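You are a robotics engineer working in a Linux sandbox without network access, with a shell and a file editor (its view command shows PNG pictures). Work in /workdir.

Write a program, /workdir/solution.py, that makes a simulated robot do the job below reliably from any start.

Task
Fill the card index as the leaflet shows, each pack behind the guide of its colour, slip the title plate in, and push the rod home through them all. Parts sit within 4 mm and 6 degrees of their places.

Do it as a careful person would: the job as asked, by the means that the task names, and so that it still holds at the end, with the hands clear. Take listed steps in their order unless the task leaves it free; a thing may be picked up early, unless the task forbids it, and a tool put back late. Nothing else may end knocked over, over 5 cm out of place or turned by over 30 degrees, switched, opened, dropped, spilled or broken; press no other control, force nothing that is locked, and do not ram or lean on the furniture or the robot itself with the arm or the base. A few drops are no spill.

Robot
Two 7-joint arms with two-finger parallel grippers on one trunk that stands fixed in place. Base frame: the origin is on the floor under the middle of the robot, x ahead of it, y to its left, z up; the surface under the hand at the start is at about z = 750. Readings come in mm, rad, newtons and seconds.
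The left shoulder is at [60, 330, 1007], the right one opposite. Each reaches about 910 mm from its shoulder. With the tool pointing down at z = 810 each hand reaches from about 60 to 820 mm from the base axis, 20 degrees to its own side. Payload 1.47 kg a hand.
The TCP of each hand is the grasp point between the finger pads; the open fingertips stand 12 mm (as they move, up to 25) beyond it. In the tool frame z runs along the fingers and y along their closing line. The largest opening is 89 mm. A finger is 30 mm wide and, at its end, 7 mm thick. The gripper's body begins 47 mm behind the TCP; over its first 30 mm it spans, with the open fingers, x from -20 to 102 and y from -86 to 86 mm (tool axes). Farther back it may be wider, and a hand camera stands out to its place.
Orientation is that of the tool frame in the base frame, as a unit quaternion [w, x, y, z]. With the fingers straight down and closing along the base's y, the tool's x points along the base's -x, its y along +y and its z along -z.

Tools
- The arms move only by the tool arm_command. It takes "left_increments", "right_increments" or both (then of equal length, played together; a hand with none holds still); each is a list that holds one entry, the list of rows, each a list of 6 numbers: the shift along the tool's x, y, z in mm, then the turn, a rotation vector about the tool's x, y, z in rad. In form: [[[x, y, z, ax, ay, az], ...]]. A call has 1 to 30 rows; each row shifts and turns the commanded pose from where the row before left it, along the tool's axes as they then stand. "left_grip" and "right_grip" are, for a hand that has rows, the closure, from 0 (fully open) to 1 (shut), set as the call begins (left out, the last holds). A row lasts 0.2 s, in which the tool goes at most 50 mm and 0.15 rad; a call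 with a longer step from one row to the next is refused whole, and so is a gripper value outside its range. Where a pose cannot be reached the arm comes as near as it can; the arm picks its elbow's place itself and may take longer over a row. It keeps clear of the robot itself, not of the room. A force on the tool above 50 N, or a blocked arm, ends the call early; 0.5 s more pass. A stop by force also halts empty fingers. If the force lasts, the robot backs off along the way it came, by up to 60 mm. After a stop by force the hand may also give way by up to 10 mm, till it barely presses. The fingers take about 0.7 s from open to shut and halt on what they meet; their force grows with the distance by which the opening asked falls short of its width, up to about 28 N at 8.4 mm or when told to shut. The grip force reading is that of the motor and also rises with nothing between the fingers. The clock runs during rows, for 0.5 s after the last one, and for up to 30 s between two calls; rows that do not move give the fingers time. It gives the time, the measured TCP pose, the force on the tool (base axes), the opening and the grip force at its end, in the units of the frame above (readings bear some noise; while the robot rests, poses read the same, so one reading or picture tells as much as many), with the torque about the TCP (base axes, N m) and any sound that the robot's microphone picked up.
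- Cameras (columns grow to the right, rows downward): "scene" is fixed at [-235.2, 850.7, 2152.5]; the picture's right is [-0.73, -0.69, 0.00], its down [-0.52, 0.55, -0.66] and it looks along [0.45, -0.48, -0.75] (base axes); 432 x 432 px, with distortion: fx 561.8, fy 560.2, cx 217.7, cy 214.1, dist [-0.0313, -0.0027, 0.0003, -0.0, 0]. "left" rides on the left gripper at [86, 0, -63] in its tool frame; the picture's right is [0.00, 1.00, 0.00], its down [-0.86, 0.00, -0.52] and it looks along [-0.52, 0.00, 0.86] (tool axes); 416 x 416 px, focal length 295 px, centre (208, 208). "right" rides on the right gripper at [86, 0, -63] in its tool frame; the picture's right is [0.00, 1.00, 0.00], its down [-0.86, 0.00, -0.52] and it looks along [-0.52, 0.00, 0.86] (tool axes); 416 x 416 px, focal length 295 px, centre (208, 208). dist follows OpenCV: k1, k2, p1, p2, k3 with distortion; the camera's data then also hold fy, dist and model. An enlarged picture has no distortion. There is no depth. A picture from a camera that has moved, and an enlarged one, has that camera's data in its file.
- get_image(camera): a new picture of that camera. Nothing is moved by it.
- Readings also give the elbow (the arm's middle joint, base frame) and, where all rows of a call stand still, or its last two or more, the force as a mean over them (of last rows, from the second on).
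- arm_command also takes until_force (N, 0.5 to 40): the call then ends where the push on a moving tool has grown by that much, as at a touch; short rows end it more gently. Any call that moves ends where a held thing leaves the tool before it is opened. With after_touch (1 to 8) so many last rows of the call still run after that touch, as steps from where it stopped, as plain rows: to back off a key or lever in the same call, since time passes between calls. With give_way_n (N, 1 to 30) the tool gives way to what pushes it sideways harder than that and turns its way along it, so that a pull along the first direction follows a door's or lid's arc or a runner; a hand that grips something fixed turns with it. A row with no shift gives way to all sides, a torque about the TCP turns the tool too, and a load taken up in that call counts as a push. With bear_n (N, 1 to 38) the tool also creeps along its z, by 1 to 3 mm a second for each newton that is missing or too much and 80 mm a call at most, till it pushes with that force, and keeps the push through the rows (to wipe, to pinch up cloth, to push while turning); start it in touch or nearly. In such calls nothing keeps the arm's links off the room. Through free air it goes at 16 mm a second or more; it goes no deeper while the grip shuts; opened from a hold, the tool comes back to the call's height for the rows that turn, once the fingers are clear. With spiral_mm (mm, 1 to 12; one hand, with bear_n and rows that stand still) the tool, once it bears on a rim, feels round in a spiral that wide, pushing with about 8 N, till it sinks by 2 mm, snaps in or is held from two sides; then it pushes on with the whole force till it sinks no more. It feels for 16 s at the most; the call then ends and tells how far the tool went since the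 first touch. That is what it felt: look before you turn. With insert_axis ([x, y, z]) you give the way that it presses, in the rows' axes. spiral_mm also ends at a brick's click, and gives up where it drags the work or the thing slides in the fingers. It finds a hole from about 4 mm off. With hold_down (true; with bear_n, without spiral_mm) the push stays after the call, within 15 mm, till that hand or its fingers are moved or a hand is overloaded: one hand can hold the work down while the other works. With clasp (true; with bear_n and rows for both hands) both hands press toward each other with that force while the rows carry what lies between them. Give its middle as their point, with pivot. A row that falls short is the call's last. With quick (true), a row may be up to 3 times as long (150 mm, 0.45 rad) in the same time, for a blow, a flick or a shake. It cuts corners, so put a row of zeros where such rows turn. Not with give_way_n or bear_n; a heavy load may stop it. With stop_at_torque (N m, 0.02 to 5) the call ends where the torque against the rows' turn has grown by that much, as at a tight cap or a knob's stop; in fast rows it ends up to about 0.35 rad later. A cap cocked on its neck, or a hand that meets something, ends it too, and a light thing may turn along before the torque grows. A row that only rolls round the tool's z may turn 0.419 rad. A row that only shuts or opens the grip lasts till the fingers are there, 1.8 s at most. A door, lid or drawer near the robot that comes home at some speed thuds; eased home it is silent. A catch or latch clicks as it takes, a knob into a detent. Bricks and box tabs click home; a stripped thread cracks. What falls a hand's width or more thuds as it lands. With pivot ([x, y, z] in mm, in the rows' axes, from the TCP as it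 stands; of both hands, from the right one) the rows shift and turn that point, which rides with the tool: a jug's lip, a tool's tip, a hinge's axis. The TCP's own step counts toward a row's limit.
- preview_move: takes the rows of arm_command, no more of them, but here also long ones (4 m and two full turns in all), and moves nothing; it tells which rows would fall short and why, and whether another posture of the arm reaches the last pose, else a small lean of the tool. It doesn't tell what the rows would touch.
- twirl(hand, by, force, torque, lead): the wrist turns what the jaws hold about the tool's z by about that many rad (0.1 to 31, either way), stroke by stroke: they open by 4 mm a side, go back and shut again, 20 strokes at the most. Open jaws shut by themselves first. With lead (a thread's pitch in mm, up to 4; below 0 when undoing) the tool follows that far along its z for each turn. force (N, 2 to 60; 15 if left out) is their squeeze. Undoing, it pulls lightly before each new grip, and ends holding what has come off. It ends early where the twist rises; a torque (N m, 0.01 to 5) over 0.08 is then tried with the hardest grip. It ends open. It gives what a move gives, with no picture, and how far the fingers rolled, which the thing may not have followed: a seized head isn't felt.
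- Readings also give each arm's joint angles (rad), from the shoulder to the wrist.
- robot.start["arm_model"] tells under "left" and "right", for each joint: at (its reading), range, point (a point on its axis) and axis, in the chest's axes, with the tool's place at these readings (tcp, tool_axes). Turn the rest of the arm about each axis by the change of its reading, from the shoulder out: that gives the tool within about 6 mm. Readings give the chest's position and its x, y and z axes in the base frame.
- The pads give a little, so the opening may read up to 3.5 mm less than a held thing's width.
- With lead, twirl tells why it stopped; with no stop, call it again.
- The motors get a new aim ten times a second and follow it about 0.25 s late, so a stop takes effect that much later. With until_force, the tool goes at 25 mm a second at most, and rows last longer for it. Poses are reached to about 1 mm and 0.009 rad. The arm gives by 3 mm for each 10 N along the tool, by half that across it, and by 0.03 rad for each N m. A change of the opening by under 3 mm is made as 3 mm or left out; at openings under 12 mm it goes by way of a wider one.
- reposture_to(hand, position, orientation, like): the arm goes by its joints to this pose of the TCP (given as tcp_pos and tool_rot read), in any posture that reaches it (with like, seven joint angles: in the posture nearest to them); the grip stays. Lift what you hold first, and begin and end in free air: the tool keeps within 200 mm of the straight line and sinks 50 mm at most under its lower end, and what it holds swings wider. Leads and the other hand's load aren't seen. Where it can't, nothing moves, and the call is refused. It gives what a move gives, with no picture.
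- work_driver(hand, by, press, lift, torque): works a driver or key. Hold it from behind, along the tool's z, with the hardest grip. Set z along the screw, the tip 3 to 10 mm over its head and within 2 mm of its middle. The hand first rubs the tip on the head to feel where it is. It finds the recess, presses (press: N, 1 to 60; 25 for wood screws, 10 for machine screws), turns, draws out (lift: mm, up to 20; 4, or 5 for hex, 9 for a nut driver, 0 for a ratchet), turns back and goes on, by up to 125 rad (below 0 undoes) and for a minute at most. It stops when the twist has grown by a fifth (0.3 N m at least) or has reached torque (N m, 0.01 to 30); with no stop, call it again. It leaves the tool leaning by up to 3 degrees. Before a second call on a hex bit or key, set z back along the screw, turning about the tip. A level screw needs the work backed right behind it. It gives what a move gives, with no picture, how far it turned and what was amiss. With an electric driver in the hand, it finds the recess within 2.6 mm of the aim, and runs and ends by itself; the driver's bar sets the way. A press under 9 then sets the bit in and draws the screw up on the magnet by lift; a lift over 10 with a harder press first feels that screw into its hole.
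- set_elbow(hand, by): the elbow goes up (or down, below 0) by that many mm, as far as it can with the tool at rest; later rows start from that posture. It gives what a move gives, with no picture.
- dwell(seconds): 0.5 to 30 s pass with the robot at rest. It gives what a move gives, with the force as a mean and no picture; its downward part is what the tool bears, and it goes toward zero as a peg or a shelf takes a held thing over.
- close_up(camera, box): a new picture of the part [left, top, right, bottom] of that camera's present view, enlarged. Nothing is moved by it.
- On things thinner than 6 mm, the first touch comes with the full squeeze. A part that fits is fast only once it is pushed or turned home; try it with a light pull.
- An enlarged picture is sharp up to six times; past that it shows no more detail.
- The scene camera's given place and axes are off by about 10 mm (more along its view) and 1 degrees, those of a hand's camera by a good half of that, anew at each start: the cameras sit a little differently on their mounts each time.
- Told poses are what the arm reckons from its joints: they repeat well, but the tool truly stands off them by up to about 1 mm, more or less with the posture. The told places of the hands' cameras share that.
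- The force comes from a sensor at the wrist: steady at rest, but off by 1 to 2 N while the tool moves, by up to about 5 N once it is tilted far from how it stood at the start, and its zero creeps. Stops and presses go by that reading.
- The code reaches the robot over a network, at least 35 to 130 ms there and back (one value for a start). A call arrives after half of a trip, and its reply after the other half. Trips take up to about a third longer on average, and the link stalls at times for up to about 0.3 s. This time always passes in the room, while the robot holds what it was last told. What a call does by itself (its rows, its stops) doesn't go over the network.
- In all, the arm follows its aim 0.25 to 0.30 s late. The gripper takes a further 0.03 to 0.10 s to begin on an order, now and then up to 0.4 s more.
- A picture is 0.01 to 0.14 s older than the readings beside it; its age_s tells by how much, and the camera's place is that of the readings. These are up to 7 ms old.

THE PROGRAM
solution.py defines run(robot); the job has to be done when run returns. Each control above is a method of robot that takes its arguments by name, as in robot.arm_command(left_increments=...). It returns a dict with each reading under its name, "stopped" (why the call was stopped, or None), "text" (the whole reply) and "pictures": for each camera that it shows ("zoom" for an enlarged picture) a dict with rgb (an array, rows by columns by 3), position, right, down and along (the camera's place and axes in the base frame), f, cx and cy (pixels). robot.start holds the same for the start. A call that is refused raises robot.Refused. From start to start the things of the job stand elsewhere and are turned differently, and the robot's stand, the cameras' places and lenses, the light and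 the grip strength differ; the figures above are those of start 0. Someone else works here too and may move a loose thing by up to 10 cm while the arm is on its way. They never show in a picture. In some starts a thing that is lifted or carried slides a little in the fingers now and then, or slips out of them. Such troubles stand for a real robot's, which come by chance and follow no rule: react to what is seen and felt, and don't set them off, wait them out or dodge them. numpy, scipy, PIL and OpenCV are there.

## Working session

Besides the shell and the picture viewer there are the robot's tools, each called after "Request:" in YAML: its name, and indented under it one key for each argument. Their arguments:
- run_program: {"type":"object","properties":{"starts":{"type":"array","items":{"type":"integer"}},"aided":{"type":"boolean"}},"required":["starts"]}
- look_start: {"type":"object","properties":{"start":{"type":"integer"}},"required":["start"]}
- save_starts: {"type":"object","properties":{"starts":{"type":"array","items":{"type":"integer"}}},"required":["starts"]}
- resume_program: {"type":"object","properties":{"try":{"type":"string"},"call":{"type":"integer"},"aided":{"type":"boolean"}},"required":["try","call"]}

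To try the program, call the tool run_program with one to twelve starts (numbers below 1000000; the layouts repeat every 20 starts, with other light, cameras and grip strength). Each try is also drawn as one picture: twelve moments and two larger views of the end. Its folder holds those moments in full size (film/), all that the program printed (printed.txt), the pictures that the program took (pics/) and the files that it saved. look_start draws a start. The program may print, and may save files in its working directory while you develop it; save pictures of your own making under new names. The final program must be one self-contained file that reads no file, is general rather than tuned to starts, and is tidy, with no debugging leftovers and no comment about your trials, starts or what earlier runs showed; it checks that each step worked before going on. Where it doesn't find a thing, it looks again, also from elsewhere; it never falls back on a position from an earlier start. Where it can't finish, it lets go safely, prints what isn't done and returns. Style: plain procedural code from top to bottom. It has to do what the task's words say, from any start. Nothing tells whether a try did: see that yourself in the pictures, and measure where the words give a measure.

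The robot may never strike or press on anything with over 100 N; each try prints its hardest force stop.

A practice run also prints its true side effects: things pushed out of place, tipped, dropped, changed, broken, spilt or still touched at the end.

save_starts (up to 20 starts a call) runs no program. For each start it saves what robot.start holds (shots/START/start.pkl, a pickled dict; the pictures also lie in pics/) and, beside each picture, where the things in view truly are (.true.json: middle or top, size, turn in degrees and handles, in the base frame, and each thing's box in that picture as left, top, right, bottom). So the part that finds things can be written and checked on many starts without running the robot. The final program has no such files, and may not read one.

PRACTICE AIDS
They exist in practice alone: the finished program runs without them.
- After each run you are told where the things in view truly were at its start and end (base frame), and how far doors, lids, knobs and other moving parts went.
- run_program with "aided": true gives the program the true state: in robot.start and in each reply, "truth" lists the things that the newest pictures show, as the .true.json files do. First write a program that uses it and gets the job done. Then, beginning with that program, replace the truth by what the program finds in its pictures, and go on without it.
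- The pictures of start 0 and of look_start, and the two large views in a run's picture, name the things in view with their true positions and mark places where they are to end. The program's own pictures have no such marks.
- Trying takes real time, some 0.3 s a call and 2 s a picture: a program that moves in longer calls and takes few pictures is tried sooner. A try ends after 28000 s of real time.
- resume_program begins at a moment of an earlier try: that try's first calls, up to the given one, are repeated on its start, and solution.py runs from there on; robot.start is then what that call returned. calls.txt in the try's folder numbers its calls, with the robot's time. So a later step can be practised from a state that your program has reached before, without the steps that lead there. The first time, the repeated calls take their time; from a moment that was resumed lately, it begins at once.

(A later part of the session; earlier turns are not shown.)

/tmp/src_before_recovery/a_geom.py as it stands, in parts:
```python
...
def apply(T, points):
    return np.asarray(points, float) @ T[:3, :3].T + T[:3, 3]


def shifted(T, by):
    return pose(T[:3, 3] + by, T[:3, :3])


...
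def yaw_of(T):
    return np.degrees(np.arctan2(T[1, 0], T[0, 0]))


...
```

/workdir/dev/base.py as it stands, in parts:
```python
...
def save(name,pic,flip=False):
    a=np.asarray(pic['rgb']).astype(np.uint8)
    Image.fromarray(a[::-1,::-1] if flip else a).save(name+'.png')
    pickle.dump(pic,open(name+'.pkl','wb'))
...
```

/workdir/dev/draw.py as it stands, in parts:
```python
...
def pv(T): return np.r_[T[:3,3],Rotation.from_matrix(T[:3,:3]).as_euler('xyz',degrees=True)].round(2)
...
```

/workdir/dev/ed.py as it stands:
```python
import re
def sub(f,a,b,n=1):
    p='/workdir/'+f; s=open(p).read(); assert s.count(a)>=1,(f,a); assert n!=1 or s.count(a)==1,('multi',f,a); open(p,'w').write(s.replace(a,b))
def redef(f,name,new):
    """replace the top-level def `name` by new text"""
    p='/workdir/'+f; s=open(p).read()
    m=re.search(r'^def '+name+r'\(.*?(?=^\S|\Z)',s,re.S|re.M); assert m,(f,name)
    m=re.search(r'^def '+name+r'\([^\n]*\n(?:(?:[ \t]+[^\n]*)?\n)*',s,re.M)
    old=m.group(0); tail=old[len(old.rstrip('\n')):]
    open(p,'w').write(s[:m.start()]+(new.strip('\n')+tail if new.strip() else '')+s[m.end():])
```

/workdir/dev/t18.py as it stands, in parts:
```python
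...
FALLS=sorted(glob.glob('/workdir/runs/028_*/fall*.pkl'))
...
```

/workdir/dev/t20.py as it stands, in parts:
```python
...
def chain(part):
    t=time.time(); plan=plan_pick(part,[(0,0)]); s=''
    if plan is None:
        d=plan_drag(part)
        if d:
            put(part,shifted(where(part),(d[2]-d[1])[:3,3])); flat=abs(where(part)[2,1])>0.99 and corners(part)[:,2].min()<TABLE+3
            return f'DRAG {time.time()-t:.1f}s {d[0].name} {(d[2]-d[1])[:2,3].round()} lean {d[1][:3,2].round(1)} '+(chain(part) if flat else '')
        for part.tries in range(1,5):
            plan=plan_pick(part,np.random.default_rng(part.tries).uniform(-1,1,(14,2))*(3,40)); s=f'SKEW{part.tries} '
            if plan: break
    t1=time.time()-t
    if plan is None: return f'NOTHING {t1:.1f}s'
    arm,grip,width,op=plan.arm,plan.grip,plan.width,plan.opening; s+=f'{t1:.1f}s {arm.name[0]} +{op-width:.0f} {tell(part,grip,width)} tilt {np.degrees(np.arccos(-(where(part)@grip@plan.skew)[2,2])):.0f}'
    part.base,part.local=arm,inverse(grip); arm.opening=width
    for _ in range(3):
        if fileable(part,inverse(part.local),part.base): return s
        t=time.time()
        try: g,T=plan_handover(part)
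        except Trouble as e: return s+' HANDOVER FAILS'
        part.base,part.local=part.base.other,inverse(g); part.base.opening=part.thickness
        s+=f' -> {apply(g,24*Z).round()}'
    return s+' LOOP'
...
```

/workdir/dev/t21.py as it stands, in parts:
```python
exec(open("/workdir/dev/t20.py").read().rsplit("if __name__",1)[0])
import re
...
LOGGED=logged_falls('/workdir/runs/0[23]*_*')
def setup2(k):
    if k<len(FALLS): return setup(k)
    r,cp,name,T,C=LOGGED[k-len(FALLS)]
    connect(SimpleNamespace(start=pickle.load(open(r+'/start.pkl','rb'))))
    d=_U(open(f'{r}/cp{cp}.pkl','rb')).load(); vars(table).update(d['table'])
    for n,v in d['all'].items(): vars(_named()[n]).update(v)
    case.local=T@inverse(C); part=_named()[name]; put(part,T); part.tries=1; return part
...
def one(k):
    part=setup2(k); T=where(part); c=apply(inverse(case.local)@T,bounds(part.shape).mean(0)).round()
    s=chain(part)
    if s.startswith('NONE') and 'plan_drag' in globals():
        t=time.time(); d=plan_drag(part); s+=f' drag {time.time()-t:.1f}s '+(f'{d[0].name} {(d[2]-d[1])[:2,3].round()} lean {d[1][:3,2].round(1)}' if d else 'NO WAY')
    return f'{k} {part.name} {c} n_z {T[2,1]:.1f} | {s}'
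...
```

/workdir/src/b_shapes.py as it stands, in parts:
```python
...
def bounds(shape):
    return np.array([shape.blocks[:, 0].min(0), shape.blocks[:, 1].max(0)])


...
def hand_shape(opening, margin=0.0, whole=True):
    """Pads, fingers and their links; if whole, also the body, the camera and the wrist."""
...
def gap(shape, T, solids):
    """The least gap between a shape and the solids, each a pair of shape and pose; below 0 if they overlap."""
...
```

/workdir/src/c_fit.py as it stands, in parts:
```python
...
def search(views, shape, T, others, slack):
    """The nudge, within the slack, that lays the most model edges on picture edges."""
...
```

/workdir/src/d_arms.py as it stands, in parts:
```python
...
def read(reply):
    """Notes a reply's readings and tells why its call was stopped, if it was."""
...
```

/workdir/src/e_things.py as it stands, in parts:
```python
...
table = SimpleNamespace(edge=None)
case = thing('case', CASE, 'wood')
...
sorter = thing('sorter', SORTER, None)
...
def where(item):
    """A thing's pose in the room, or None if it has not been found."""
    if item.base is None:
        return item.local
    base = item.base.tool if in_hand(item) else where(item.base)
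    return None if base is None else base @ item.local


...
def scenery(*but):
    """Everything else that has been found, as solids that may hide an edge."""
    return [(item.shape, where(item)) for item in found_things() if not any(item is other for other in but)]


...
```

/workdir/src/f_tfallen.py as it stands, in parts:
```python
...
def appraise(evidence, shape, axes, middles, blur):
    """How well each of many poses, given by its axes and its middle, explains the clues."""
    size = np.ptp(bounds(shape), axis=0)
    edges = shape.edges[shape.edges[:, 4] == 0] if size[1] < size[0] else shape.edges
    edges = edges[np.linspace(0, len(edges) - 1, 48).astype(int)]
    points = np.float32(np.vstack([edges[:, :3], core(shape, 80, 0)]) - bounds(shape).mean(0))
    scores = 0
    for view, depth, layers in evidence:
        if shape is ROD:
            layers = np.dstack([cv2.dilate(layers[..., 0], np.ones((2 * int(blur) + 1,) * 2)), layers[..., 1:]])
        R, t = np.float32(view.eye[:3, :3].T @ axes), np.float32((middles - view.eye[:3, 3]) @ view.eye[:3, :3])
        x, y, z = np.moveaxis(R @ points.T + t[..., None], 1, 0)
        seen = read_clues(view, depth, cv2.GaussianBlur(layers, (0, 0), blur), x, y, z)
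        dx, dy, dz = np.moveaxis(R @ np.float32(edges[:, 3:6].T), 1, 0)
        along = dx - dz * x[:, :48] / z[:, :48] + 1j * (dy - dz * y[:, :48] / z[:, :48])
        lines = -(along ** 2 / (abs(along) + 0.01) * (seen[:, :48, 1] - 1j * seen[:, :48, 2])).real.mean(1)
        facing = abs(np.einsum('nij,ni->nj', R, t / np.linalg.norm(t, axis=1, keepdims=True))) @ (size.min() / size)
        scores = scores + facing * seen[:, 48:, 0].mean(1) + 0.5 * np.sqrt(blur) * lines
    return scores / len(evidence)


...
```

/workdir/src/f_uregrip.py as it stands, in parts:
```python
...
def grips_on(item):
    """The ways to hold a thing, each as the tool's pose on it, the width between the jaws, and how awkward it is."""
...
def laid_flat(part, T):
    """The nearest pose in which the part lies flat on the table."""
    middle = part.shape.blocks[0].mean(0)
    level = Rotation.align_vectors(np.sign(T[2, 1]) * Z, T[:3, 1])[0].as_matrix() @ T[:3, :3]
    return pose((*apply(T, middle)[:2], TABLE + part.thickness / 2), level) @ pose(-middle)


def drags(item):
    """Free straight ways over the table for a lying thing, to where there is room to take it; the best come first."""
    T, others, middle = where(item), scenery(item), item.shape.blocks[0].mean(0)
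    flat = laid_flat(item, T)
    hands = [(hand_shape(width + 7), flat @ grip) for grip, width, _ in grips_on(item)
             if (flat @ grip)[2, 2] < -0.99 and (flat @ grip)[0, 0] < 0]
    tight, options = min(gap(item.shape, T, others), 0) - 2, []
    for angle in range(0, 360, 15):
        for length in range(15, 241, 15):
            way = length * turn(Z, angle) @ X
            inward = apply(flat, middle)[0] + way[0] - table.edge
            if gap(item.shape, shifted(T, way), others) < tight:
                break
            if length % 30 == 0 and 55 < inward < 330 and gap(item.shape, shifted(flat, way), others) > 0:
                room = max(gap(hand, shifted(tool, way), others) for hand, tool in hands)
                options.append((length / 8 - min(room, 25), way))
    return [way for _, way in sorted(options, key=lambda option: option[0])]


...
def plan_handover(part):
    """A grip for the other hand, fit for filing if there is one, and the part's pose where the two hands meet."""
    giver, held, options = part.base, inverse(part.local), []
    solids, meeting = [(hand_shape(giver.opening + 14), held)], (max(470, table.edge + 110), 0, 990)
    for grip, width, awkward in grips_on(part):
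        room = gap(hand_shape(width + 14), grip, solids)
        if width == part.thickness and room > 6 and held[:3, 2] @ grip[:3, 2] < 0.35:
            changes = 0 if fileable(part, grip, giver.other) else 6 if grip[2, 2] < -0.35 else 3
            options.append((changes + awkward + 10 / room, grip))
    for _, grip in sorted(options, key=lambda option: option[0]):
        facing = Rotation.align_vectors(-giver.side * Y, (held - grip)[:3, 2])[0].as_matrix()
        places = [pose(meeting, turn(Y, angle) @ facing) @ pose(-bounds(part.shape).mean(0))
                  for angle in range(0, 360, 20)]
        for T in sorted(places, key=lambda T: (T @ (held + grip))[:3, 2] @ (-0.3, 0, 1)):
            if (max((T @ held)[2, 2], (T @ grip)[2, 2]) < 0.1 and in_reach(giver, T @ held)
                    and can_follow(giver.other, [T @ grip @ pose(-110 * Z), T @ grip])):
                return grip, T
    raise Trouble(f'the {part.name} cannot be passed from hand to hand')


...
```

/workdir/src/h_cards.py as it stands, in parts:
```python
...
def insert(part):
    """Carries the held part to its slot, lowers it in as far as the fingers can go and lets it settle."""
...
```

Request:
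run_program:
  starts: [218,219,220,221,222,223]

```text
start 218: the program ran to its end; ended at 1673 s after 1083 calls; force stops 0; side effects: none; picture: runs/039_start218/film.png
truly, at the start (base frame, mm): index case middle [576.0, 142.0, 794.0], turned 86.0 degrees; index pack middle [450.0, 368.0, 795.0], turned 26.0 degrees; tab guide middle [417.0, -339.0, 805.0], turned 3.0 degrees; index pack middle [497.0, 271.0, 795.0], turned 26.0 degrees; tab guide middle [412.0, -243.0, 805.0], turned 3.0 degrees; index pack middle [418.0, 433.0, 795.0], turned 26.0 degrees; tab guide middle [419.0, -371.0, 805.0], turned 3.0 degrees; index pack middle [482.0, 303.0, 795.0], turned 26.0 degrees; tab guide middle [410.0, -211.0, 805.0], turned 3.0 degrees; index pack middle [434.0, 400.0, 795.0], turned 26.0 degrees; tab guide middle [415.0, -307.0, 805.0], turned 3.0 degrees; index pack middle [466.0, 336.0, 795.0], turned 26.0 degrees; tab guide middle [413.0, -275.0, 805.0], turned 3.0 degrees; back stop middle [791.0, 294.0, 785.0], turned 22.0 degrees; title plate middle [408.0, -179.0, 778.0], turned 3.0 degrees; brass rod middle [675.0, -183.0, 770.0], turned -17.0 degrees
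truly, at the end (base frame, mm): index case middle [523.0, -2.0, 794.0], turned -90.0 degrees; index pack middle [453.0, -2.0, 795.0], turned -90.0 degrees; tab guide middle [439.0, -1.0, 805.0], turned -90.0 degrees; index pack middle [482.0, -1.0, 795.0], turned -90.0 degrees; tab guide middle [467.0, -1.0, 805.0], turned -90.0 degrees; index pack middle [509.0, -1.0, 795.0], turned -91.0 degrees; tab guide middle [495.0, -2.0, 805.0], turned -91.0 degrees; index pack middle [538.0, -2.0, 795.0], turned -90.0 degrees; tab guide middle [523.0, -1.0, 805.0], turned -90.0 degrees; index pack middle [566.0, -2.0, 795.0], turned -90.0 degrees; tab guide middle [552.0, -3.0, 805.0], turned -90.0 degrees; index pack middle [594.0, -1.0, 795.0], turned -90.0 degrees; tab guide middle [580.0, -2.0, 805.0], turned -90.0 degrees; back stop middle [613.0, -3.0, 793.0], turned -90.0 degrees; title plate middle [418.0, 0.0, 819.0], turned -90.0 degrees; brass rod middle [515.0, -2.0, 769.0], turned -90.0 degrees
Trouble: the case was not where it had stood
Trouble: the left hand did not get there (the held thing left the tool)
Trouble: the right hand did not get there (the held thing left the tool)
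Trouble: the right hand did not get there (the held thing left the tool)
Trouble: the right hand did not get there (the held thing left the tool)
Trouble: the title plate had to be drawn clear
Trouble: the left arm was stopped (stopped (right hand): the held thing left the tool; the commanded pose is now the measured one)
Trouble: the right hand did not get there (the held thing left the tool)
The card index is filled.

start 219: the program ran to its end; ended at 2416 s after 1583 calls; force stops 0; side effects: none; picture: runs/039_start219/film.png
truly, at the start (base frame, mm): index case middle [514.0, -52.0, 794.0], turned -97.0 degrees; index pack middle [476.0, 246.0, 795.0], turned -4.0 degrees; tab guide middle [536.0, -408.0, 805.0], turned 8.0 degrees; index pack middle [468.0, 139.0, 795.0], turned -4.0 degrees; tab guide middle [523.0, -313.0, 805.0], turned 8.0 degrees; index pack middle [482.0, 318.0, 795.0], turned -4.0 degrees; tab guide middle [541.0, -440.0, 805.0], turned 8.0 degrees; index pack middle [471.0, 175.0, 795.0], turned -4.0 degrees; tab guide middle [518.0, -282.0, 805.0], turned 8.0 degrees; index pack middle [479.0, 282.0, 795.0], turned -4.0 degrees; tab guide middle [532.0, -377.0, 805.0], turned 8.0 degrees; index pack middle [474.0, 210.0, 795.0], turned -4.0 degrees; tab guide middle [527.0, -345.0, 805.0], turned 8.0 degrees; back stop middle [644.0, 267.0, 785.0], turned -13.0 degrees; title plate middle [514.0, -250.0, 778.0], turned 8.0 degrees; brass rod middle [692.0, -388.0, 770.0], turned -10.0 degrees
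truly, at the end (base frame, mm): index case middle [522.0, 0.0, 794.0], turned -89.0 degrees; index pack middle [452.0, -1.0, 795.0], turned -89.0 degrees; tab guide middle [439.0, -1.0, 805.0], turned -89.0 degrees; index pack middle [480.0, -1.0, 795.0], turned -89.0 degrees; tab guide middle [466.0, -1.0, 805.0], turned -89.0 degrees; index pack middle [508.0, -1.0, 795.0], turned -89.0 degrees; tab guide middle [495.0, -1.0, 805.0], turned -89.0 degrees; index pack middle [536.0, 1.0, 795.0], turned -89.0 degrees; tab guide middle [522.0, 0.0, 805.0], turned -89.0 degrees; index pack middle [564.0, 1.0, 795.0], turned -89.0 degrees; tab guide middle [550.0, 0.0, 805.0], turned -89.0 degrees; index pack middle [592.0, 1.0, 795.0], turned -89.0 degrees; tab guide middle [578.0, 1.0, 805.0], turned -89.0 degrees; back stop middle [612.0, 1.0, 793.0], turned -89.0 degrees; title plate middle [497.0, -12.0, 788.0], turned -176.0 degrees; brass rod middle [692.0, -388.0, 770.0], turned -10.0 degrees
Trouble: the right hand did not get there (the held thing left the tool)
Trouble: the left hand did not get there (the held thing left the tool)
Trouble: the right hand did not get there (the held thing left the tool)
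Trouble: the fingers missed the blue guide
Trouble: the fingers missed the blue guide
Trouble: the yellow guide was not where it had been
Trouble: the right hand did not get there (the held thing left the tool)
Trouble: the title plate is nowhere to be seen
Trouble: the left hand did not get there (stopped in row 1 (right hand): the held thing left the tool; the commanded pose is now the measured one)
Trouble: the title plate is nowhere to be seen
Trouble: the title plate is nowhere to be seen
Trouble: the title plate is nowhere to be seen
Trouble: the title plate is nowhere to be seen
Trouble: the title plate is nowhere to be seen
Trouble: the title plate is nowhere to be seen
Trouble: the title plate is nowhere to be seen
Not done: title plate, rod

start 220: the program ran to its end; ended at 1691 s after 1070 calls; force stops 0; side effects: none; picture: runs/039_start220/film.png
truly, at the start (base frame, mm): index case middle [610.0, 67.0, 794.0], turned 104.0 degrees; index pack middle [492.0, 299.0, 795.0], turned -2.0 degrees; tab guide middle [558.0, -321.0, 805.0], turned 17.0 degrees; index pack middle [487.0, 191.0, 795.0], turned -2.0 degrees; tab guide middle [529.0, -230.0, 805.0], turned 17.0 degrees; index pack middle [494.0, 371.0, 795.0], turned -2.0 degrees; tab guide middle [568.0, -352.0, 805.0], turned 17.0 degrees; index pack middle [489.0, 227.0, 795.0], turned -2.0 degrees; tab guide middle [520.0, -199.0, 805.0], turned 17.0 degrees; index pack middle [493.0, 335.0, 795.0], turned -2.0 degrees; tab guide middle [549.0, -291.0, 805.0], turned 17.0 degrees; index pack middle [490.0, 263.0, 795.0], turned -2.0 degrees; tab guide middle [539.0, -260.0, 805.0], turned 17.0 degrees; back stop middle [662.0, 247.0, 785.0], turned -39.0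 degrees; title plate middle [510.0, -169.0, 778.0], turned 17.0 degrees; brass rod middle [752.0, -264.0, 770.0], turned -21.0 degrees
truly, at the end (base frame, mm): index case middle [572.0, -4.0, 794.0], turned -90.0 degrees; index pack middle [503.0, -5.0, 795.0], turned -89.0 degrees; tab guide middle [489.0, -4.0, 805.0], turned -90.0 degrees; index pack middle [531.0, -4.0, 795.0], turned -90.0 degrees; tab guide middle [516.0, -4.0, 805.0], turned -90.0 degrees; index pack middle [559.0, -4.0, 795.0], turned -90.0 degrees; tab guide middle [545.0, -4.0, 805.0], turned -89.0 degrees; index pack middle [587.0, -3.0, 795.0], turned -90.0 degrees; tab guide middle [572.0, -3.0, 805.0], turned -90.0 degrees; index pack middle [615.0, -3.0, 795.0], turned -90.0 degrees; tab guide middle [601.0, -3.0, 805.0], turned -90.0 degrees; index pack middle [642.0, -2.0, 795.0], turned -90.0 degrees; tab guide middle [629.0, -3.0, 805.0], turned -90.0 degrees; back stop middle [662.0, -3.0, 793.0], turned -89.0 degrees; title plate middle [468.0, -4.0, 819.0], turned -90.0 degrees; brass rod middle [564.0, -3.0, 769.0], turned -90.0 degrees
Trouble: the left hand did not get there (the held thing left the tool)
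Trouble: the right hand did not get there (the held thing left the tool)
Trouble: the right hand did not get there (blocked)
Trouble: the right hand did not get there (the held thing left the tool)
Trouble: the title plate had to be drawn clear
Trouble: the right hand did not get there (the held thing left the tool)
The card index is filled.

start 221: the program ran to its end; ended at 1585 s after 1047 calls; force stops 0; side effects: none; picture: runs/039_start221/film.png
truly, at the start (base frame, mm): index case middle [645.0, -36.0, 794.0], turned -167.0 degrees; index pack middle [560.0, 269.0, 795.0], turned 2.0 degrees; tab guide middle [474.0, -383.0, 805.0], turned -10.0 degrees; index pack middle [563.0, 161.0, 795.0], turned 2.0 degrees; tab guide middle [491.0, -288.0, 805.0], turned -10.0 degrees; index pack middle [558.0, 341.0, 795.0], turned 2.0 degrees; tab guide middle [469.0, -415.0, 805.0], turned -10.0 degrees; index pack middle [562.0, 197.0, 795.0], turned 2.0 degrees; tab guide middle [497.0, -257.0, 805.0], turned -10.0 degrees; index pack middle [559.0, 305.0, 795.0], turned 2.0 degrees; tab guide middle [480.0, -352.0, 805.0], turned -10.0 degrees; index pack middle [561.0, 233.0, 795.0], turned 2.0 degrees; tab guide middle [485.0, -320.0, 805.0], turned -10.0 degrees; back stop middle [698.0, 215.0, 785.0], turned -30.0 degrees; title plate middle [502.0, -225.0, 778.0], turned -10.0 degrees; brass rod middle [705.0, -320.0, 770.0], turned 18.0 degrees
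truly, at the end (base frame, mm): index case middle [570.0, -2.0, 794.0], turned -90.0 degrees; index pack middle [501.0, -2.0, 795.0], turned -89.0 degrees; tab guide middle [486.0, -2.0, 805.0], turned -90.0 degrees; index pack middle [528.0, -2.0, 795.0], turned -90.0 degrees; tab guide middle [514.0, -3.0, 805.0], turned -90.0 degrees; index pack middle [557.0, -3.0, 795.0], turned -90.0 degrees; tab guide middle [542.0, -3.0, 805.0], turned -90.0 degrees; index pack middle [585.0, -2.0, 795.0], turned -90.0 degrees; tab guide middle [570.0, -2.0, 805.0], turned -90.0 degrees; index pack middle [613.0, -1.0, 795.0], turned -90.0 degrees; tab guide middle [599.0, -1.0, 805.0], turned -90.0 degrees; index pack middle [641.0, -1.0, 795.0], turned -90.0 degrees; tab guide middle [627.0, -2.0, 805.0], turned -90.0 degrees; back stop middle [660.0, -1.0, 793.0], turned -90.0 degrees; title plate middle [465.0, -3.0, 819.0], turned 90.0 degrees; brass rod middle [562.0, -2.0, 769.0], turned -89.0 degrees
Trouble: the right hand did not get there (the held thing left the tool)
Trouble: the right hand did not get there (the held thing left the tool)
Trouble: the left hand did not get there (the held thing left the tool)
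Trouble: the right hand did not get there (the held thing left the tool)
Trouble: the right hand did not get there (the held thing left the tool)
The card index is filled.

start 222: the program ran to its end; ended at 2637 s after 1754 calls; force stops 0; side effects: index rod on the floor; picture: runs/039_start222/film.png
truly, at the start (base frame, mm): index case middle [568.0, 66.0, 794.0], turned 117.0 degrees; index pack middle [473.0, 331.0, 795.0], turned -26.0 degrees; tab guide middle [477.0, -264.0, 805.0], turned 10.0 degrees; index pack middle [424.0, 234.0, 795.0], turned -26.0 degrees; tab guide middle [461.0, -169.0, 805.0], turned 10.0 degrees; index pack middle [505.0, 395.0, 795.0], turned -26.0 degrees; tab guide middle [482.0, -295.0, 805.0], turned 10.0 degrees; index pack middle [440.0, 266.0, 795.0], turned -26.0 degrees; tab guide middle [456.0, -137.0, 805.0], turned 10.0 degrees; index pack middle [489.0, 363.0, 795.0], turned -26.0 degrees; tab guide middle [472.0, -232.0, 805.0], turned 10.0 degrees; index pack middle [457.0, 299.0, 795.0], turned -26.0 degrees; tab guide middle [466.0, -201.0, 805.0], turned 10.0 degrees; back stop middle [663.0, 343.0, 785.0], turned -29.0 degrees; title plate middle [450.0, -106.0, 778.0], turned 10.0 degrees; brass rod middle [750.0, -167.0, 770.0], turned 3.0 degrees
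truly, at the end (base frame, mm): index case middle [525.0, 30.0, 794.0], turned -90.0 degrees; index pack middle [455.0, 30.0, 795.0], turned -90.0 degrees; tab guide middle [441.0, 30.0, 805.0], turned -90.0 degrees; index pack middle [484.0, 30.0, 795.0], turned -90.0 degrees; tab guide middle [469.0, 31.0, 805.0], turned -90.0 degrees; index pack middle [511.0, 30.0, 795.0], turned -90.0 degrees; tab guide middle [497.0, 30.0, 805.0], turned -90.0 degrees; index pack middle [540.0, 30.0, 795.0], turned -90.0 degrees; tab guide middle [525.0, 31.0, 805.0], turned -90.0 degrees; index pack middle [568.0, 30.0, 795.0], turned -90.0 degrees; tab guide middle [553.0, 31.0, 805.0], turned -90.0 degrees; index pack middle [596.0, 30.0, 795.0], turned -90.0 degrees; tab guide middle [581.0, 31.0, 805.0], turned -90.0 degrees; back stop middle [615.0, 30.0, 793.0], turned -90.0 degrees; title plate middle [420.0, 31.0, 819.0], turned -90.0 degrees; brass rod middle [249.0, 127.0, 6.0], turned -131.0 degrees
Trouble: the left hand did not get there (stopped in row 12 (left hand): the held thing left the tool; the commanded pose is now the measured one)
Trouble: the right hand did not get there (the held thing left the tool)
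Trouble: the orange guide had to be drawn clear
Trouble: the right hand did not get there (the held thing left the tool)
Trouble: the left hand did not get there (stopped in row 5 (left hand): the held thing left the tool; the commanded pose is now the measured one)
Trouble: the left hand did not get there (the held thing left the tool)
Trouble: the right hand did not get there (the held thing left the tool)
Trouble: the title plate does not go into its slot
Trouble: the right hand did not get there (the held thing left the tool)
Trouble: the rod is nowhere to be seen
Trouble: the rod is nowhere to be seen
Trouble: the rod is nowhere to be seen
solution.py:949: RuntimeWarning: divide by zero encountered in divide
  column, row = (np.clip(view.f * u / z + c + 0.5, 0, len(depth) - 1).astype(int) for u, c in zip((x, y), view.centre))
solution.py:975: RuntimeWarning: divide by zero encountered in divide
  along = dx - dz * x[:, :48] / z[:, :48] + 1j * (dy - dz * y[:, :48] / z[:, :48])
solution.py:975: RuntimeWarning: invalid value encountered in multiply
  along = dx - dz * x[:, :48] / z[:, :48] + 1j * (dy - dz * y[:, :48] / z[:, :48])
Trouble: the rod is nowhere to be seen
Trouble: the rod is nowhere to be seen
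Trouble: the rod is nowhere to be seen
Trouble: the rod is nowhere to be seen
Trouble: the rod is nowhere to be seen
Not done: rod

start 223: the program ran to its end; ended at 2202 s after 1433 calls; force stops 0; side effects: none; picture: runs/039_start223/film.png
truly, at the start (base frame, mm): index case middle [472.0, -2.0, 794.0], turned 77.0 degrees; index pack middle [439.0, 234.0, 795.0], turned -7.0 degrees; tab guide middle [410.0, -312.0, 805.0], turned -3.0 degrees; index pack middle [427.0, 127.0, 795.0], turned -7.0 degrees; tab guide middle [415.0, -216.0, 805.0], turned -3.0 degrees; index pack middle [448.0, 306.0, 795.0], turned -7.0 degrees; tab guide middle [408.0, -344.0, 805.0], turned -3.0 degrees; index pack middle [431.0, 163.0, 795.0], turned -7.0 degrees; tab guide middle [417.0, -184.0, 805.0], turned -3.0 degrees; index pack middle [443.0, 270.0, 795.0], turned -7.0 degrees; tab guide middle [412.0, -280.0, 805.0], turned -3.0 degrees; index pack middle [435.0, 198.0, 795.0], turned -7.0 degrees; tab guide middle [413.0, -248.0, 805.0], turned -3.0 degrees; back stop middle [571.0, 203.0, 785.0], turned 30.0 degrees; title plate middle [419.0, -152.0, 778.0], turned -3.0 degrees; brass rod middle [637.0, -342.0, 770.0], turned -12.0 degrees
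truly, at the end (base frame, mm): index case middle [482.0, -10.0, 794.0], turned -90.0 degrees; index pack middle [412.0, -10.0, 795.0], turned -90.0 degrees; tab guide middle [398.0, -10.0, 805.0], turned -90.0 degrees; index pack middle [440.0, -10.0, 795.0], turned -90.0 degrees; tab guide middle [426.0, -10.0, 805.0], turned -90.0 degrees; index pack middle [468.0, -10.0, 795.0], turned -90.0 degrees; tab guide middle [454.0, -9.0, 805.0], turned -90.0 degrees; index pack middle [496.0, -9.0, 795.0], turned -90.0 degrees; tab guide middle [482.0, -10.0, 805.0], turned -90.0 degrees; index pack middle [524.0, -9.0, 795.0], turned -90.0 degrees; tab guide middle [510.0, -9.0, 805.0], turned -90.0 degrees; index pack middle [552.0, -9.0, 795.0], turned -90.0 degrees; tab guide middle [538.0, -9.0, 805.0], turned -90.0 degrees; back stop middle [571.0, -8.0, 793.0], turned -90.0 degrees; title plate middle [341.0, -54.0, 751.0], turned -72.0 degrees; brass rod middle [637.0, -342.0, 770.0], turned -12.0 degrees
Trouble: the orange pack slipped from the fingers
Trouble: the left hand did not get there (the held thing left the tool)
Trouble: the right hand did not get there (the held thing left the tool)
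Trouble: the right hand did not get there (stopped in row 8 (right hand): the held thing left the tool; the commanded pose is now the measured one)
Trouble: the green guide is not seen in the fingers
Trouble: the left arm finds no way
Trouble: the fingers missed the green guide
Trouble: the green guide did not come up
Trouble: the green guide did not come up
Trouble: the green guide had to be drawn clear
Trouble: the right hand did not get there (the held thing left the tool)
Trouble: the right hand did not get there (the held thing left the tool)
Trouble: the title plate had to be drawn clear
Trouble: the title plate had to be drawn clear
Trouble: the title plate had to be drawn clear
Trouble: the title plate had to be drawn clear
Trouble: the title plate had to be drawn clear
Trouble: the title plate had to be drawn clear
Trouble: the title plate had to be drawn clear
Trouble: the title plate had to be drawn clear
Not done: title plate, rod
```

```bash
cd /workdir; for s in 219 221 222 223; do r=runs/039_start$s; echo "## $s"; awk '/^== title plate/{p=1} p' $r/log.txt | grep -E '^(DROP |REC|TROUBLE)|SHORT|STOP' | grep -v 'changed by as much' | grep -v 'TROUBLE.*held thing left' | sed 's/  */ /g; s/\(\.[0-9]\)[0-9]/\1/g' | cut -c1-150 | head -24; ls $r | grep spot | tr '\n' ' '; done
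```

```text
## 219
DROP title plate at [443.2 -63.7 870.2 -0.1 0.1 -67.2] in case [ 61.6 23.9 119.7 0.0 0.1 22.1]
TROUBLE 1490.8 call 982 the title plate is nowhere to be seen
REC seek title plate [ 384.3 -161.4 750.2 -88.3 0.6 -100.0] in case [159.2 -35.3 0.1 -88.2 0.6 -10.5] cpu 26
REC plan 1 cpu 0 ('right', 'w40.0 at [15. 2. 20.] dir [-0. 1. -0.] cam [ 1. 0. -0.]', 54.0, array([1., 0.]))
REC hand w2.4 at [-19. 0. 20.] dir [1. 0. 0.] cam [-0. -0. 1.] [450.3 0. 986.5 -76. 44.1 -80.1]
 STOP 1677.4 stopped in row 1 (right hand): the held thing left the tool; the commanded pose is now the measured one
TROUBLE 1778.7 call 1173 the title plate is nowhere to be seen
TROUBLE 1884.0 call 1241 the title plate is nowhere to be seen
TROUBLE 1990.0 call 1309 the title plate is nowhere to be seen
TROUBLE 2094.5 call 1377 the title plate is nowhere to be seen
TROUBLE 2199.3 call 1445 the title plate is nowhere to be seen
TROUBLE 2303.7 call 1513 the title plate is nowhere to be seen
TROUBLE 2408.2 call 1581 the title plate is nowhere to be seen
s01_spot.jpg s02_spot.jpg s03_spot.jpg s04_spot.jpg s05_spot.jpg s06_spot.jpg s07_spot.jpg s08_spot.jpg s09_spot.jpg s10_spot.jpg s11_spot.jpg s12_spot.jpg s13_spot.jpg s14_spot.jpg s15_spot.jpg s16_spot.jpg s17_spot.jpg s18_spot.jpg s19_spot.jpg s20_spot.jpg s21_spot.jpg s22_spot.jpg s23_spot.jpg s24_spot.jpg s25_spot.jpg s26_spot.jpg s27_spot.jpg s28_spot.jpg s29_spot.jpg s30_spot.jpg s31_spot.jpg s32_spot.jpg s33_spot.jpg s34_spot.jpg s35_spot.jpg s36_spot.jpg s37_spot.jpg s38_spot.jpg s39_spot.jpg s40_spot.jpg s41_spot.jpg s42_spot.jpg s43_spot.jpg s44_spot.jpg s45_spot.jpg s46_spot.jpg s47_spot.jpg s48_spot.jpg s49_spot.jpg s50_spot.jpg ## 221
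DROP title plate at [478.6 -83.2 870.7 0.4 0.2 -60.2] in case [ 80.3 10.7 120.4 0.4 0.2 29.3 ]
REC seek title plate [ 487.3 -113.4 749.8 0.7 -0.1 -65.9] in case [111.1 19.9 -0.4 0.7 -0.2 23.6] cpu 10
REC plan 1 cpu 1 ('right', 'w2.4 at [-0. 0. 29.] dir [-0. 0. -1.] cam [ 1. -0. -0.]', 16.4, array([1., 0.]))
DROP rod at [ 706.6 -320.3 790.1 -0.0 -0.1 17.8] in case [319.0 236.2 36.3 0.0 -0.1 107.1]
REC seek rod [ 705.0 -320.3 770.5 0.1 -60.2 18.8] in case [317.8 236.6 18.0 -0.0 -60.2 108.2] cpu 6
REC plan 1 cpu 0 ('right', 'w4.9 at [ -6. -44. -4.] dir [-0.9 0. -0.5] cam [-0. -1. 0.]', 18.9, array([1., 0.]))
s01_spot.jpg s02_spot.jpg s03_spot.jpg s04_spot.jpg s05_spot.jpg s06_spot.jpg ## 222
DROP title plate at [428.6 -10.8 870.8 -0.0 0.1 -59.4] in case [ 42.0 7.6 119.9 -0.1 0.1 30.9]
REC seek title plate [432.6 -7.4 839.7 -94. 2.3 -61.3] in case [ 39.3 11.4 89.2 -94.0 2.3 28.8] cpu 15
REC plan 1 cpu 2 ('left', 'w60.0 at [ 0. 2. 18.] dir [-0. 1. -0.] cam [-0. 0. 1.]', 74.0, array([1., 0.]))
REC hand w2.4 at [-0. 0. 29.] dir [-0. 0. -1.] cam [ 1. -0. -0.] [474.8 14.1 976.7 -45. 20. 180. ]
TROUBLE 1663.1 call 1108 the title plate does not go into its slot
REC hand w2.4 at [ 0. 0. 11.] dir [-0. 0. 1.] cam [1. 0. 0.] [469.9 20. 990.1 90.7 -59.6 -0.6 ]
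REC hand w2.4 at [-0. 0. 29.] dir [-0. 0. -1.] cam [ 1. -0. -0.] [470. 20. 990. -90. -80. 180.]
DROP rod at [301.9 11.1 928.0 0.1 -0.1 -90.1] in case [ 18.7 -119.7 176.3 0.1 -0.1 -0.0]
TROUBLE 1913.9 call 1280 the rod is nowhere to be seen
TROUBLE 2016.5 call 1347 the rod is nowhere to be seen
TROUBLE 2120.4 call 1415 the rod is nowhere to be seen
TROUBLE 2220.8 call 1482 the rod is nowhere to be seen
TROUBLE 2320.7 call 1549 the rod is nowhere to be seen
TROUBLE 2421.4 call 1616 the rod is nowhere to be seen
TROUBLE 2526.0 call 1685 the rod is nowhere to be seen
TROUBLE 2628.2 call 1752 the rod is nowhere to be seen
s01_spot.jpg s02_spot.jpg s03_spot.jpg s04_spot.jpg s05_spot.jpg s06_spot.jpg s07_spot.jpg s08_spot.jpg s09_spot.jpg s10_spot.jpg s11_spot.jpg s12_spot.jpg s13_spot.jpg s14_spot.jpg s15_spot.jpg s16_spot.jpg s17_spot.jpg s18_spot.jpg s19_spot.jpg s20_spot.jpg s21_spot.jpg s22_spot.jpg s23_spot.jpg s24_spot.jpg s25_spot.jpg s26_spot.jpg s27_spot.jpg s28_spot.jpg s29_spot.jpg s30_spot.jpg s31_spot.jpg s32_spot.jpg s33_spot.jpg s34_spot.jpg s35_spot.jpg s36_spot.jpg s37_spot.jpg s38_spot.jpg s39_spot.jpg s40_spot.jpg s41_spot.jpg s42_spot.jpg s43_spot.jpg s44_spot.jpg s45_spot.jpg s46_spot.jpg s47_spot.jpg s48_spot.jpg s49_spot.jpg ## 223
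DROP title plate at [391.5 -81.4 869.2 -0.0 -0.2 -44.6] in case [ 71. 13.4 118.5 0.0 -0.2 45.2]
REC seek title plate [348.0 -74.4 750.5 90.0 -0.9 -72.9] in case [ 64.3 -30.3 0.1 90.0 -0.8 16.9] cpu 7
REC plan 1 cpu 0 None
REC drag right [ 21. -21.] [-0. 0.3 -0.9]
TROUBLE 1765.9 call 1151 the title plate had to be drawn clear
REC seek title plate [369.4 -92.4 750.7 89.4 0.3 -73.1] in case [82.4 -9.1 0.5 89.4 0.2 16.7] cpu 7
REC plan 1 cpu 0 None
REC drag right [ 0. 30.] [ 0.3 0. -0.9]
TROUBLE 1827.6 call 1191 the title plate had to be drawn clear
REC seek title plate [370.3 -64.1 750.6 89.6 -0.9 -73.4] in case [54.0 -8.2 0.3 89.6 -1.0 16.4] cpu 7
REC plan 1 cpu 0 None
REC drag right [ 8. -29.] [ 0.3 0. -0.9]
TROUBLE 1889.4 call 1231 the title plate had to be drawn clear
REC seek title plate [378.0 -87.7 750.6 89.4 0.4 -72.6] in case [77.9 -0.3 0.3 89.4 0.4 17.3] cpu 7
REC plan 1 cpu 0 None
REC drag right [-21. 21.] [ 0.3 0. -0.9]
TROUBLE 1950.9 call 1271 the title plate had to be drawn clear
REC seek title plate [360.0 -67.7 751.0 90.6 0.2 -72.7] in case [ 57.7 -18.4 0.6 90.7 0.1 17.2] cpu 7
REC plan 1 cpu 0 None
REC drag right [ 21. -21.] [ 0.3 -0. -0.9]
TROUBLE 2012.8 call 1311 the title plate had to be drawn clear
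REC seek title plate [370.8 -77.1 751.0 90.0 0.5 -72.4] in case [67.1 -7.6 0.4 90.1 0.5 17.5] cpu 7
REC plan 1 cpu 0 None
REC drag right [-8. 29.] [ 0.3 0. -0.9]
s01_spot.jpg s02_spot.jpg s03_spot.jpg s04_spot.jpg s05_spot.jpg s06_spot.jpg s07_spot.jpg s08_spot.jpg s09_spot.jpg s10_spot.jpg s11_spot.jpg s12_spot.jpg s13_spot.jpg s14_spot.jpg s15_spot.jpg s16_spot.jpg s17_spot.jpg 
```

```bash
cd /workdir && cat > dev/t27.py <<'E'
exec(open('/workdir/dev/t21.py').read().rsplit("if __name__",1)[0])
ks=[len(FALLS)+i for i,l in enumerate(LOGGED) if '039_start223' in l[0] and l[2]=='title plate']
part=setup2(ks[0]); print(table.edge,case.local[:3,3],sorter.local[:3,3],yaw_of(sorter.local))
T=where(part); others=scenery(part); flat=laid_flat(part,T)
hands=[(hand_shape(width+7),flat@grip) for grip,width,_ in grips_on(part) if (flat@grip)[2,2]<-0.99]
for dx in range(-60,61,20):
    print('%4.0f'%(apply(flat,(0,0,20))[0]+dx),' '.join('%4.0f'%max(gap(h,shifted(t,(dx,dy,0)),others) for h,t in hands) for dy in range(-60,200,20)))
print([w[:2].round() for w in drags(part)[:10]])
E
python3 dev/t27.py; python3 - <<'E'
from PIL import Image
import glob
f=sorted(glob.glob('/workdir/runs/039_start221/film/*'));print(f[-3:])
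im=Image.open('/workdir/runs/039_start221/s05_spot.jpg'); print(im.size)
E
```

```text
282.0 [378.38  -9.99 750.34] [ 411.76 -248.72  749.17] -0.1277748637066551
 269   41   41   41   42   45   50   50   50   50   50   50   55   55
 289   36   36   36   36   34   30   30   31   30   30   35   35   43
 309   21   21   21   18   15   10   15   15   10   15   15   20   25
 329    2    8    2   -1   -5   -5   -5   -5   -5   -5    2   10    7
 349   -1   -0   -4   -8   -8  -11  -15  -15  -15  -15   -4   -2   -4
 369   -1    3   -1  -18  -22  -24  -24  -24  -25  -22   -9   -5   -7
 389  -12   -5   -5  -14  -22  -24  -24  -24  -25  -22  -19  -10  -10
[array([ 21., -21.]), array([ 26., -15.]), array([15., 26.]), array([21., 21.]), array([29., -8.]), array([30.,  0.]), array([26., 15.]), array([16., 58.])]
['/workdir/runs/039_start221/film/09_1143s.png', '/workdir/runs/039_start221/film/10_1412s.png', '/workdir/runs/039_start221/film/11_1585s.png']
(1664, 416)
```

```bash
cd /workdir && python3 - <<'E'
from PIL import Image
import glob
r='/workdir/runs/039_start221/'
a=Image.open(r+'s05_spot.jpg'); a=a.resize((1400,350))
import re
L=[l for l in open(r+'log.txt')]; i=[k for k,l in enumerate(L) if l.startswith('REC seek title')][0]
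fs=[re.search(r'fit (\d+)',l).group(1) for l in L[i:i+60] if l.startswith('  fit') and 'title' in l]
print(fs)
S=Image.new('RGB',(1400,350+420)); S.paste(a,(0,0)); x=0
for f in fs[:2]:
    b=Image.open(r+f'f{f}.jpg'); b=b.resize((b.width*420//b.height,420)); S.paste(b,(x,350)); x+=b.width
S.save('v/a.png')
E
```

```text
['235', '238', '241', '244', '247', '250', '253', '255']
```

View /workdir/v/a.png

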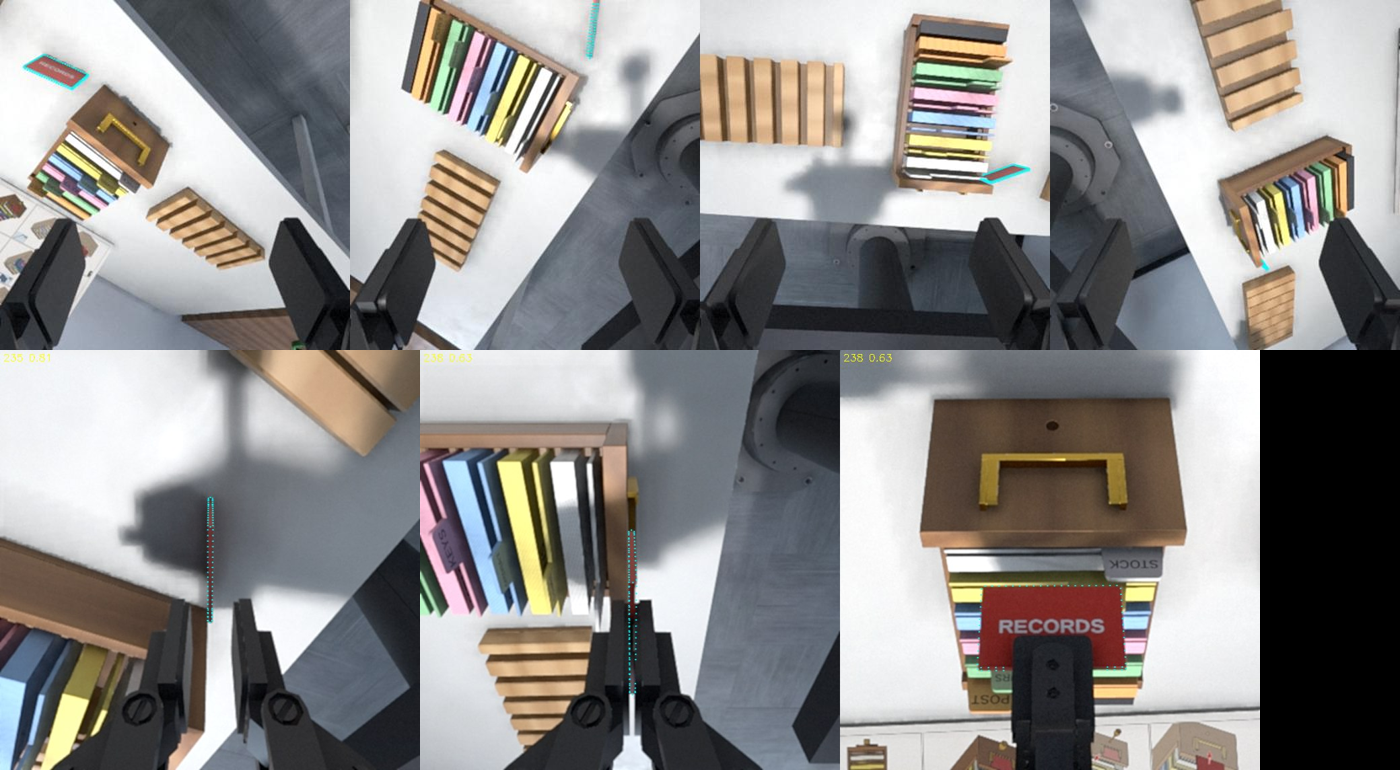

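```bash
cd /workdir && python3 - <<'E'
import sys; sys.path.insert(0,'dev')
from ed import *
sub('src/f_uregrip.py',"55 < inward < 330","25 < inward < 330")
sub('src/f_uregrip.py',"if length % 30 == 0 and 25","if length >= 30 and 25")
sub('src/f_uregrip.py',"    solids, meeting = [(hand_shape(giver.opening + 14), held)], (max(470, table.edge + 110), 0, 990)\n",
"""    solids = [(hand_shape(giver.opening + 14), held)]
    meetings = [(max(470, table.edge + 110), y, 990) for y in (case.local[1, 3] + 130 * giver.side, 0)]
""")
sub('src/f_uregrip.py',"""    for _, grip in sorted(options, key=lambda option: option[0]):
        facing""","""    for (_, grip), meeting in product(sorted(options, key=lambda option: option[0]), meetings):
        facing""")
sub('src/f_tfallen.py',"""        x, y, z = np.moveaxis(R @ points.T + t[..., None], 1, 0)
""","""        x, y, z = np.moveaxis(R @ points.T + t[..., None], 1, 0)
        z = np.maximum(z, 50)
""")
sub('src/f_tfallen.py',"""    column, row = (np.clip(view.f * u / z + c + 0.5, 0, len(depth) - 1).astype(int) for u, c in zip((x, y), view.centre))
""","""    column, row = (np.clip(view.f * u / np.maximum(z, 50) + centre + 0.5, 0, len(depth) - 1).astype(int)
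                   for u, centre in zip((x, y), view.centre))
""")
sub('dev/t20.py',"s+=f' -> {apply(g,24*Z).round()}'","s+=f' -> {apply(g,24*Z).round()} y{apply(T,bounds(part.shape).mean(0))[1]:.0f}'")
E
export OMP_NUM_THREADS=1 OPENBLAS_NUM_THREADS=1; time python3 dev/t21.py > /tmp/t21.txt 2>&1; grep -c . /tmp/t21.txt; grep -E "FAIL|NOTHING|LOOP|Error|rod|DRAG" /tmp/t21.txt | cut -c1-190 | sed 's/  */ /g'; grep -o ' y[-0-9]*' /tmp/t21.txt | sort | uniq -c | sort -rn | head -4
```

```text
125
12 grey pack [ 0. 36. 46.] n_z 0.1 | NOTHING 36.3s
25 green pack [-211. 92. 6.] n_z 1.0 | DRAG 2.7s left [-52. -30.] lean [-0. 0. -1.] 0.4s l +14 EDGE at [-38. -4. 37.] dir [ 0. -1. 0.] tilt 0 -> [38. 0. 63.] y225
46 blue guide [111. 132. 1.] n_z -1.0 | DRAG 1.1s right [60. 0.] lean [-0. 0. -1.] 0.3s r +12 EDGE at [38. 2. 39.] dir [-0. 1. -0.] tilt 0 -> [-8. 0. 83.] y-106
54 yellow guide [127. 85. 0.] n_z -1.0 | DRAG 1.3s right [-120. 0.] lean [-0. 0. -1.] 0.3s r +12 EDGE at [38. 2. 39.] dir [ 0. 1. -0.] tilt 1 -> [-22. 0. 83.] y-130
55 yellow guide [127. 145. 0.] n_z -1.0 | DRAG 1.7s right [75. 0.] lean [-0. 0. -1.] 0.3s r +12 EDGE at [38. 2. 39.] dir [-0. 1. -0.] tilt 1 -> [-22. 0. 83.] y-130
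67 title plate [-0. -2. 69.] n_z 0.0 | NOTHING 39.9s
76 green guide [131. 113. 19.] n_z 1.0 | DRAG 0.5s right [-120. 0.] lean [-0. 0. -1.] 
77 green guide [128. 72. 15.] n_z 1.0 | DRAG 0.5s right [-43. -12.] lean [-0. 0. -1.] 
78 green guide [132. 63. 2.] n_z 1.0 | DRAG 1.1s right [-45. 0.] lean [-0. 0. -1.] 0.2s r +12 EDGE at [-38. -2. 39.] dir [ 0. -1. 0.] tilt 0 -> [22. 0. 83.] y-106
81 title plate [97. 68. 1.] n_z -1.0 | DRAG 2.8s right [-38. -65.] lean [-0. 0.3 -0.9] 0.3s r +14 EDGE at [ 8. 2. 20.] dir [-0. 1. -0.] tilt 2 -> [19. 0. 20.] y-107 -> [-8. 0. 29.] y1
AttributeError: 'types.SimpleNamespace' object has no attribute 'lowest'
AttributeError: 'types.SimpleNamespace' object has no attribute 'lowest'
     12  y-130
     11  y
      5  y-106
      4  y-132
real	2m2.824s
user	4m1.574s
sys	0m0.571s
```

```bash
cd /workdir && sed -i "s/^    part.base,part.local=arm,inverse(grip); arm.opening=width/    if part is rod: return s\n&/" dev/t20.py && git init -q 2>/dev/null; mv src/f_tfallen.py src/f2_fallen.py; mv src/f_uregrip.py src/f3_regrip.py; mv src/f_survey.py src/f1_survey.py; rm -rf .git; dev/mk.sh; awk 'length>120{print FILENAME": "FNR": "length}' src/*.py; python3 -m pyflakes solution.py 2>&1 | head; python3 - <<'E'
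import re
s=open('/workdir/solution.py').read()
for n in re.findall(r'^(?:def )?([A-Za-z_]+)(?:\(| =)',s,re.M):
    if len(re.findall(r'\b'+n+r'\b',s))<2: print('unused',n)
E
export OMP_NUM_THREADS=1 OPENBLAS_NUM_THREADS=1; python3 - <<'E' 2>&1 | cut -c1-170
exec(open('/workdir/dev/t21.py').read().rsplit("if __name__",1)[0])
ks=[len(FALLS)+i for i,l in enumerate(LOGGED) if l[2]=='rod' or ('039_start223' in l[0] and l[2]=='title plate')]
for k in ks: print(one(k))
E
```

```text
1700 solution.py
src/b_shapes.py: 115: 121
src/b_shapes.py: 118: 121
src/b_shapes.py: 130: 122
src/b_shapes.py: 144: 122
src/e_things.py: 34: 122
src/e_things.py: 127: 122
src/f3_regrip.py: 8: 121
src/f3_regrip.py: 71: 121
src/h_cards.py: 22: 121
python3.13: No module named pyflakes
unused run
101 rod [229. 371.  67.] n_z 0.5 | 0.5s r +14 face at [ -7. -44.   2.] dir [-1.   0.   0.3] tilt 52
108 rod [191. 105.  15.] n_z -0.2 | NOTHING 9.0s
124 rod [181. 256.  20.] n_z 0.0 | 0.3s r +14 face at [  4. -44.  -6.] dir [ 0.5  0.  -0.9] tilt 5
136 rod [188.  97.  29.] n_z -0.1 | 0.3s r +7 face at [  2. -76.  -3.] dir [ 0.5  0.  -0.9] tilt 8
141 rod [318. 237.  18.] n_z 0.0 | 0.3s r +14 face at [ -6. -44.  -4.] dir [-0.9  0.  -0.5] tilt 0
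157 title plate [ 70. -50.   0.] n_z 1.0 | DRAG 2.3s right [-21. -21.] lean [-0.   0.3 -0.9] 0.3s r +14 EDGE at [15. -2. 20.] dir [ 0. -1.  0.] tilt 1 -> [-19.   0.  20.]
158 title plate [ 88. -28.   1.] n_z 1.0 | DRAG 1.9s right [-39. -23.] lean [-0.   0.3 -0.9] 0.3s r +14 EDGE at [-0. -2. 25.] dir [ 0. -1. -0.] tilt 1 -> [ 0.  0. 29.] y-
159 title plate [ 60. -27.   0.] n_z 1.0 | DRAG 2.0s right [-43. -12.] lean [-0.   0.3 -0.9] 0.3s r +14 EDGE at [ 0. -2. 20.] dir [ 0. -1. -0.] tilt 1 -> [ 0.  0. 29.] y-
160 title plate [ 84. -19.   1.] n_z 1.0 | DRAG 1.8s right [-52. -30.] lean [ 0.   0.3 -0.9] 0.3s r +14 EDGE at [-15.  -2.  20.] dir [ 0. -1.  0.] tilt 1 -> [19.  0. 20.]
161 title plate [ 64. -38.   0.] n_z 1.0 | DRAG 2.3s right [-32. -32.] lean [ 0.   0.3 -0.9] 0.3s r +14 EDGE at [15. -2. 20.] dir [ 0. -1.  0.] tilt 1 -> [-19.   0.  20.]
162 title plate [ 73. -27.   0.] n_z 1.0 | DRAG 2.4s right [-43. -12.] lean [-0.   0.3 -0.9] 0.4s r +14 EDGE at [ 0. -2. 15.] dir [ 0. -1. -0.] tilt 1 -> [ 0.  0. 29.] y-
163 title plate [ 45. -32.   0.] n_z 1.0 | DRAG 2.6s right [-38. -65.] lean [ 0.3  0.  -0.9] 0.3s r +14 EDGE at [ 0. -2. 18.] dir [ 0. -1. -0.] tilt 1 -> [ 0.  0. 29.] y-
164 title plate [ 69. -25.   0.] n_z 1.0 | DRAG 1.8s right [-43. -12.] lean [-0.   0.3 -0.9] 0.3s r +14 EDGE at [ 0. -2. 20.] dir [ 0. -1. -0.] tilt 1 -> [ 0.  0. 29.] y-
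```

```bash
cd /workdir && export OMP_NUM_THREADS=1 OPENBLAS_NUM_THREADS=1; python3 - <<'E' 2>&1 | cut -c1-170
exec(open('/workdir/dev/t21.py').read().rsplit("if __name__",1)[0])
part=setup2(108); print(LOGGED[108-len(FALLS)][0],pv(where(rod)),apply(where(rod),[(0,-117,0),(0,-60,0),(0,117,0)]).round(),pv(sorter.local))
T=where(rod)
for y in (-44,-60,-76):
  print(y,[ (round(gap(hand_shape(12),T@g,scenery())),round((T@g)[2,2],1)) for g,w,a in grips_on(rod) if (T@g)[2,2]<-0.95 and abs(g[1,3]-y)<1])
E
```

```text
/workdir/runs/035_start220 [ 571.14 -193.17  765.82  -10.79   -9.91  -23.79] [[ 521. -297.  787.]
 [ 546. -246.  777.]
 [ 621.  -90.  744.]] [ 537.48 -260.73  749.33   -0.03   -0.     16.74]
-44 [(-11, np.float64(-1.0)), (-9, np.float64(-1.0)), (-9, np.float64(-1.0)), (-13, np.float64(-1.0)), (-11, np.float64(-1.0)), (-9, np.float64(-1.0))]
-60 [(-11, np.float64(-1.0)), (-9, np.float64(-1.0)), (-7, np.float64(-1.0)), (-10, np.float64(-1.0)), (-8, np.float64(-1.0)), (-6, np.float64(-1.0))]
-76 [(-8, np.float64(-1.0)), (-6, np.float64(-1.0)), (-4, np.float64(-1.0)), (-6, np.float64(-1.0)), (-5, np.float64(-1.0)), (-3, np.float64(-1.0))]
```

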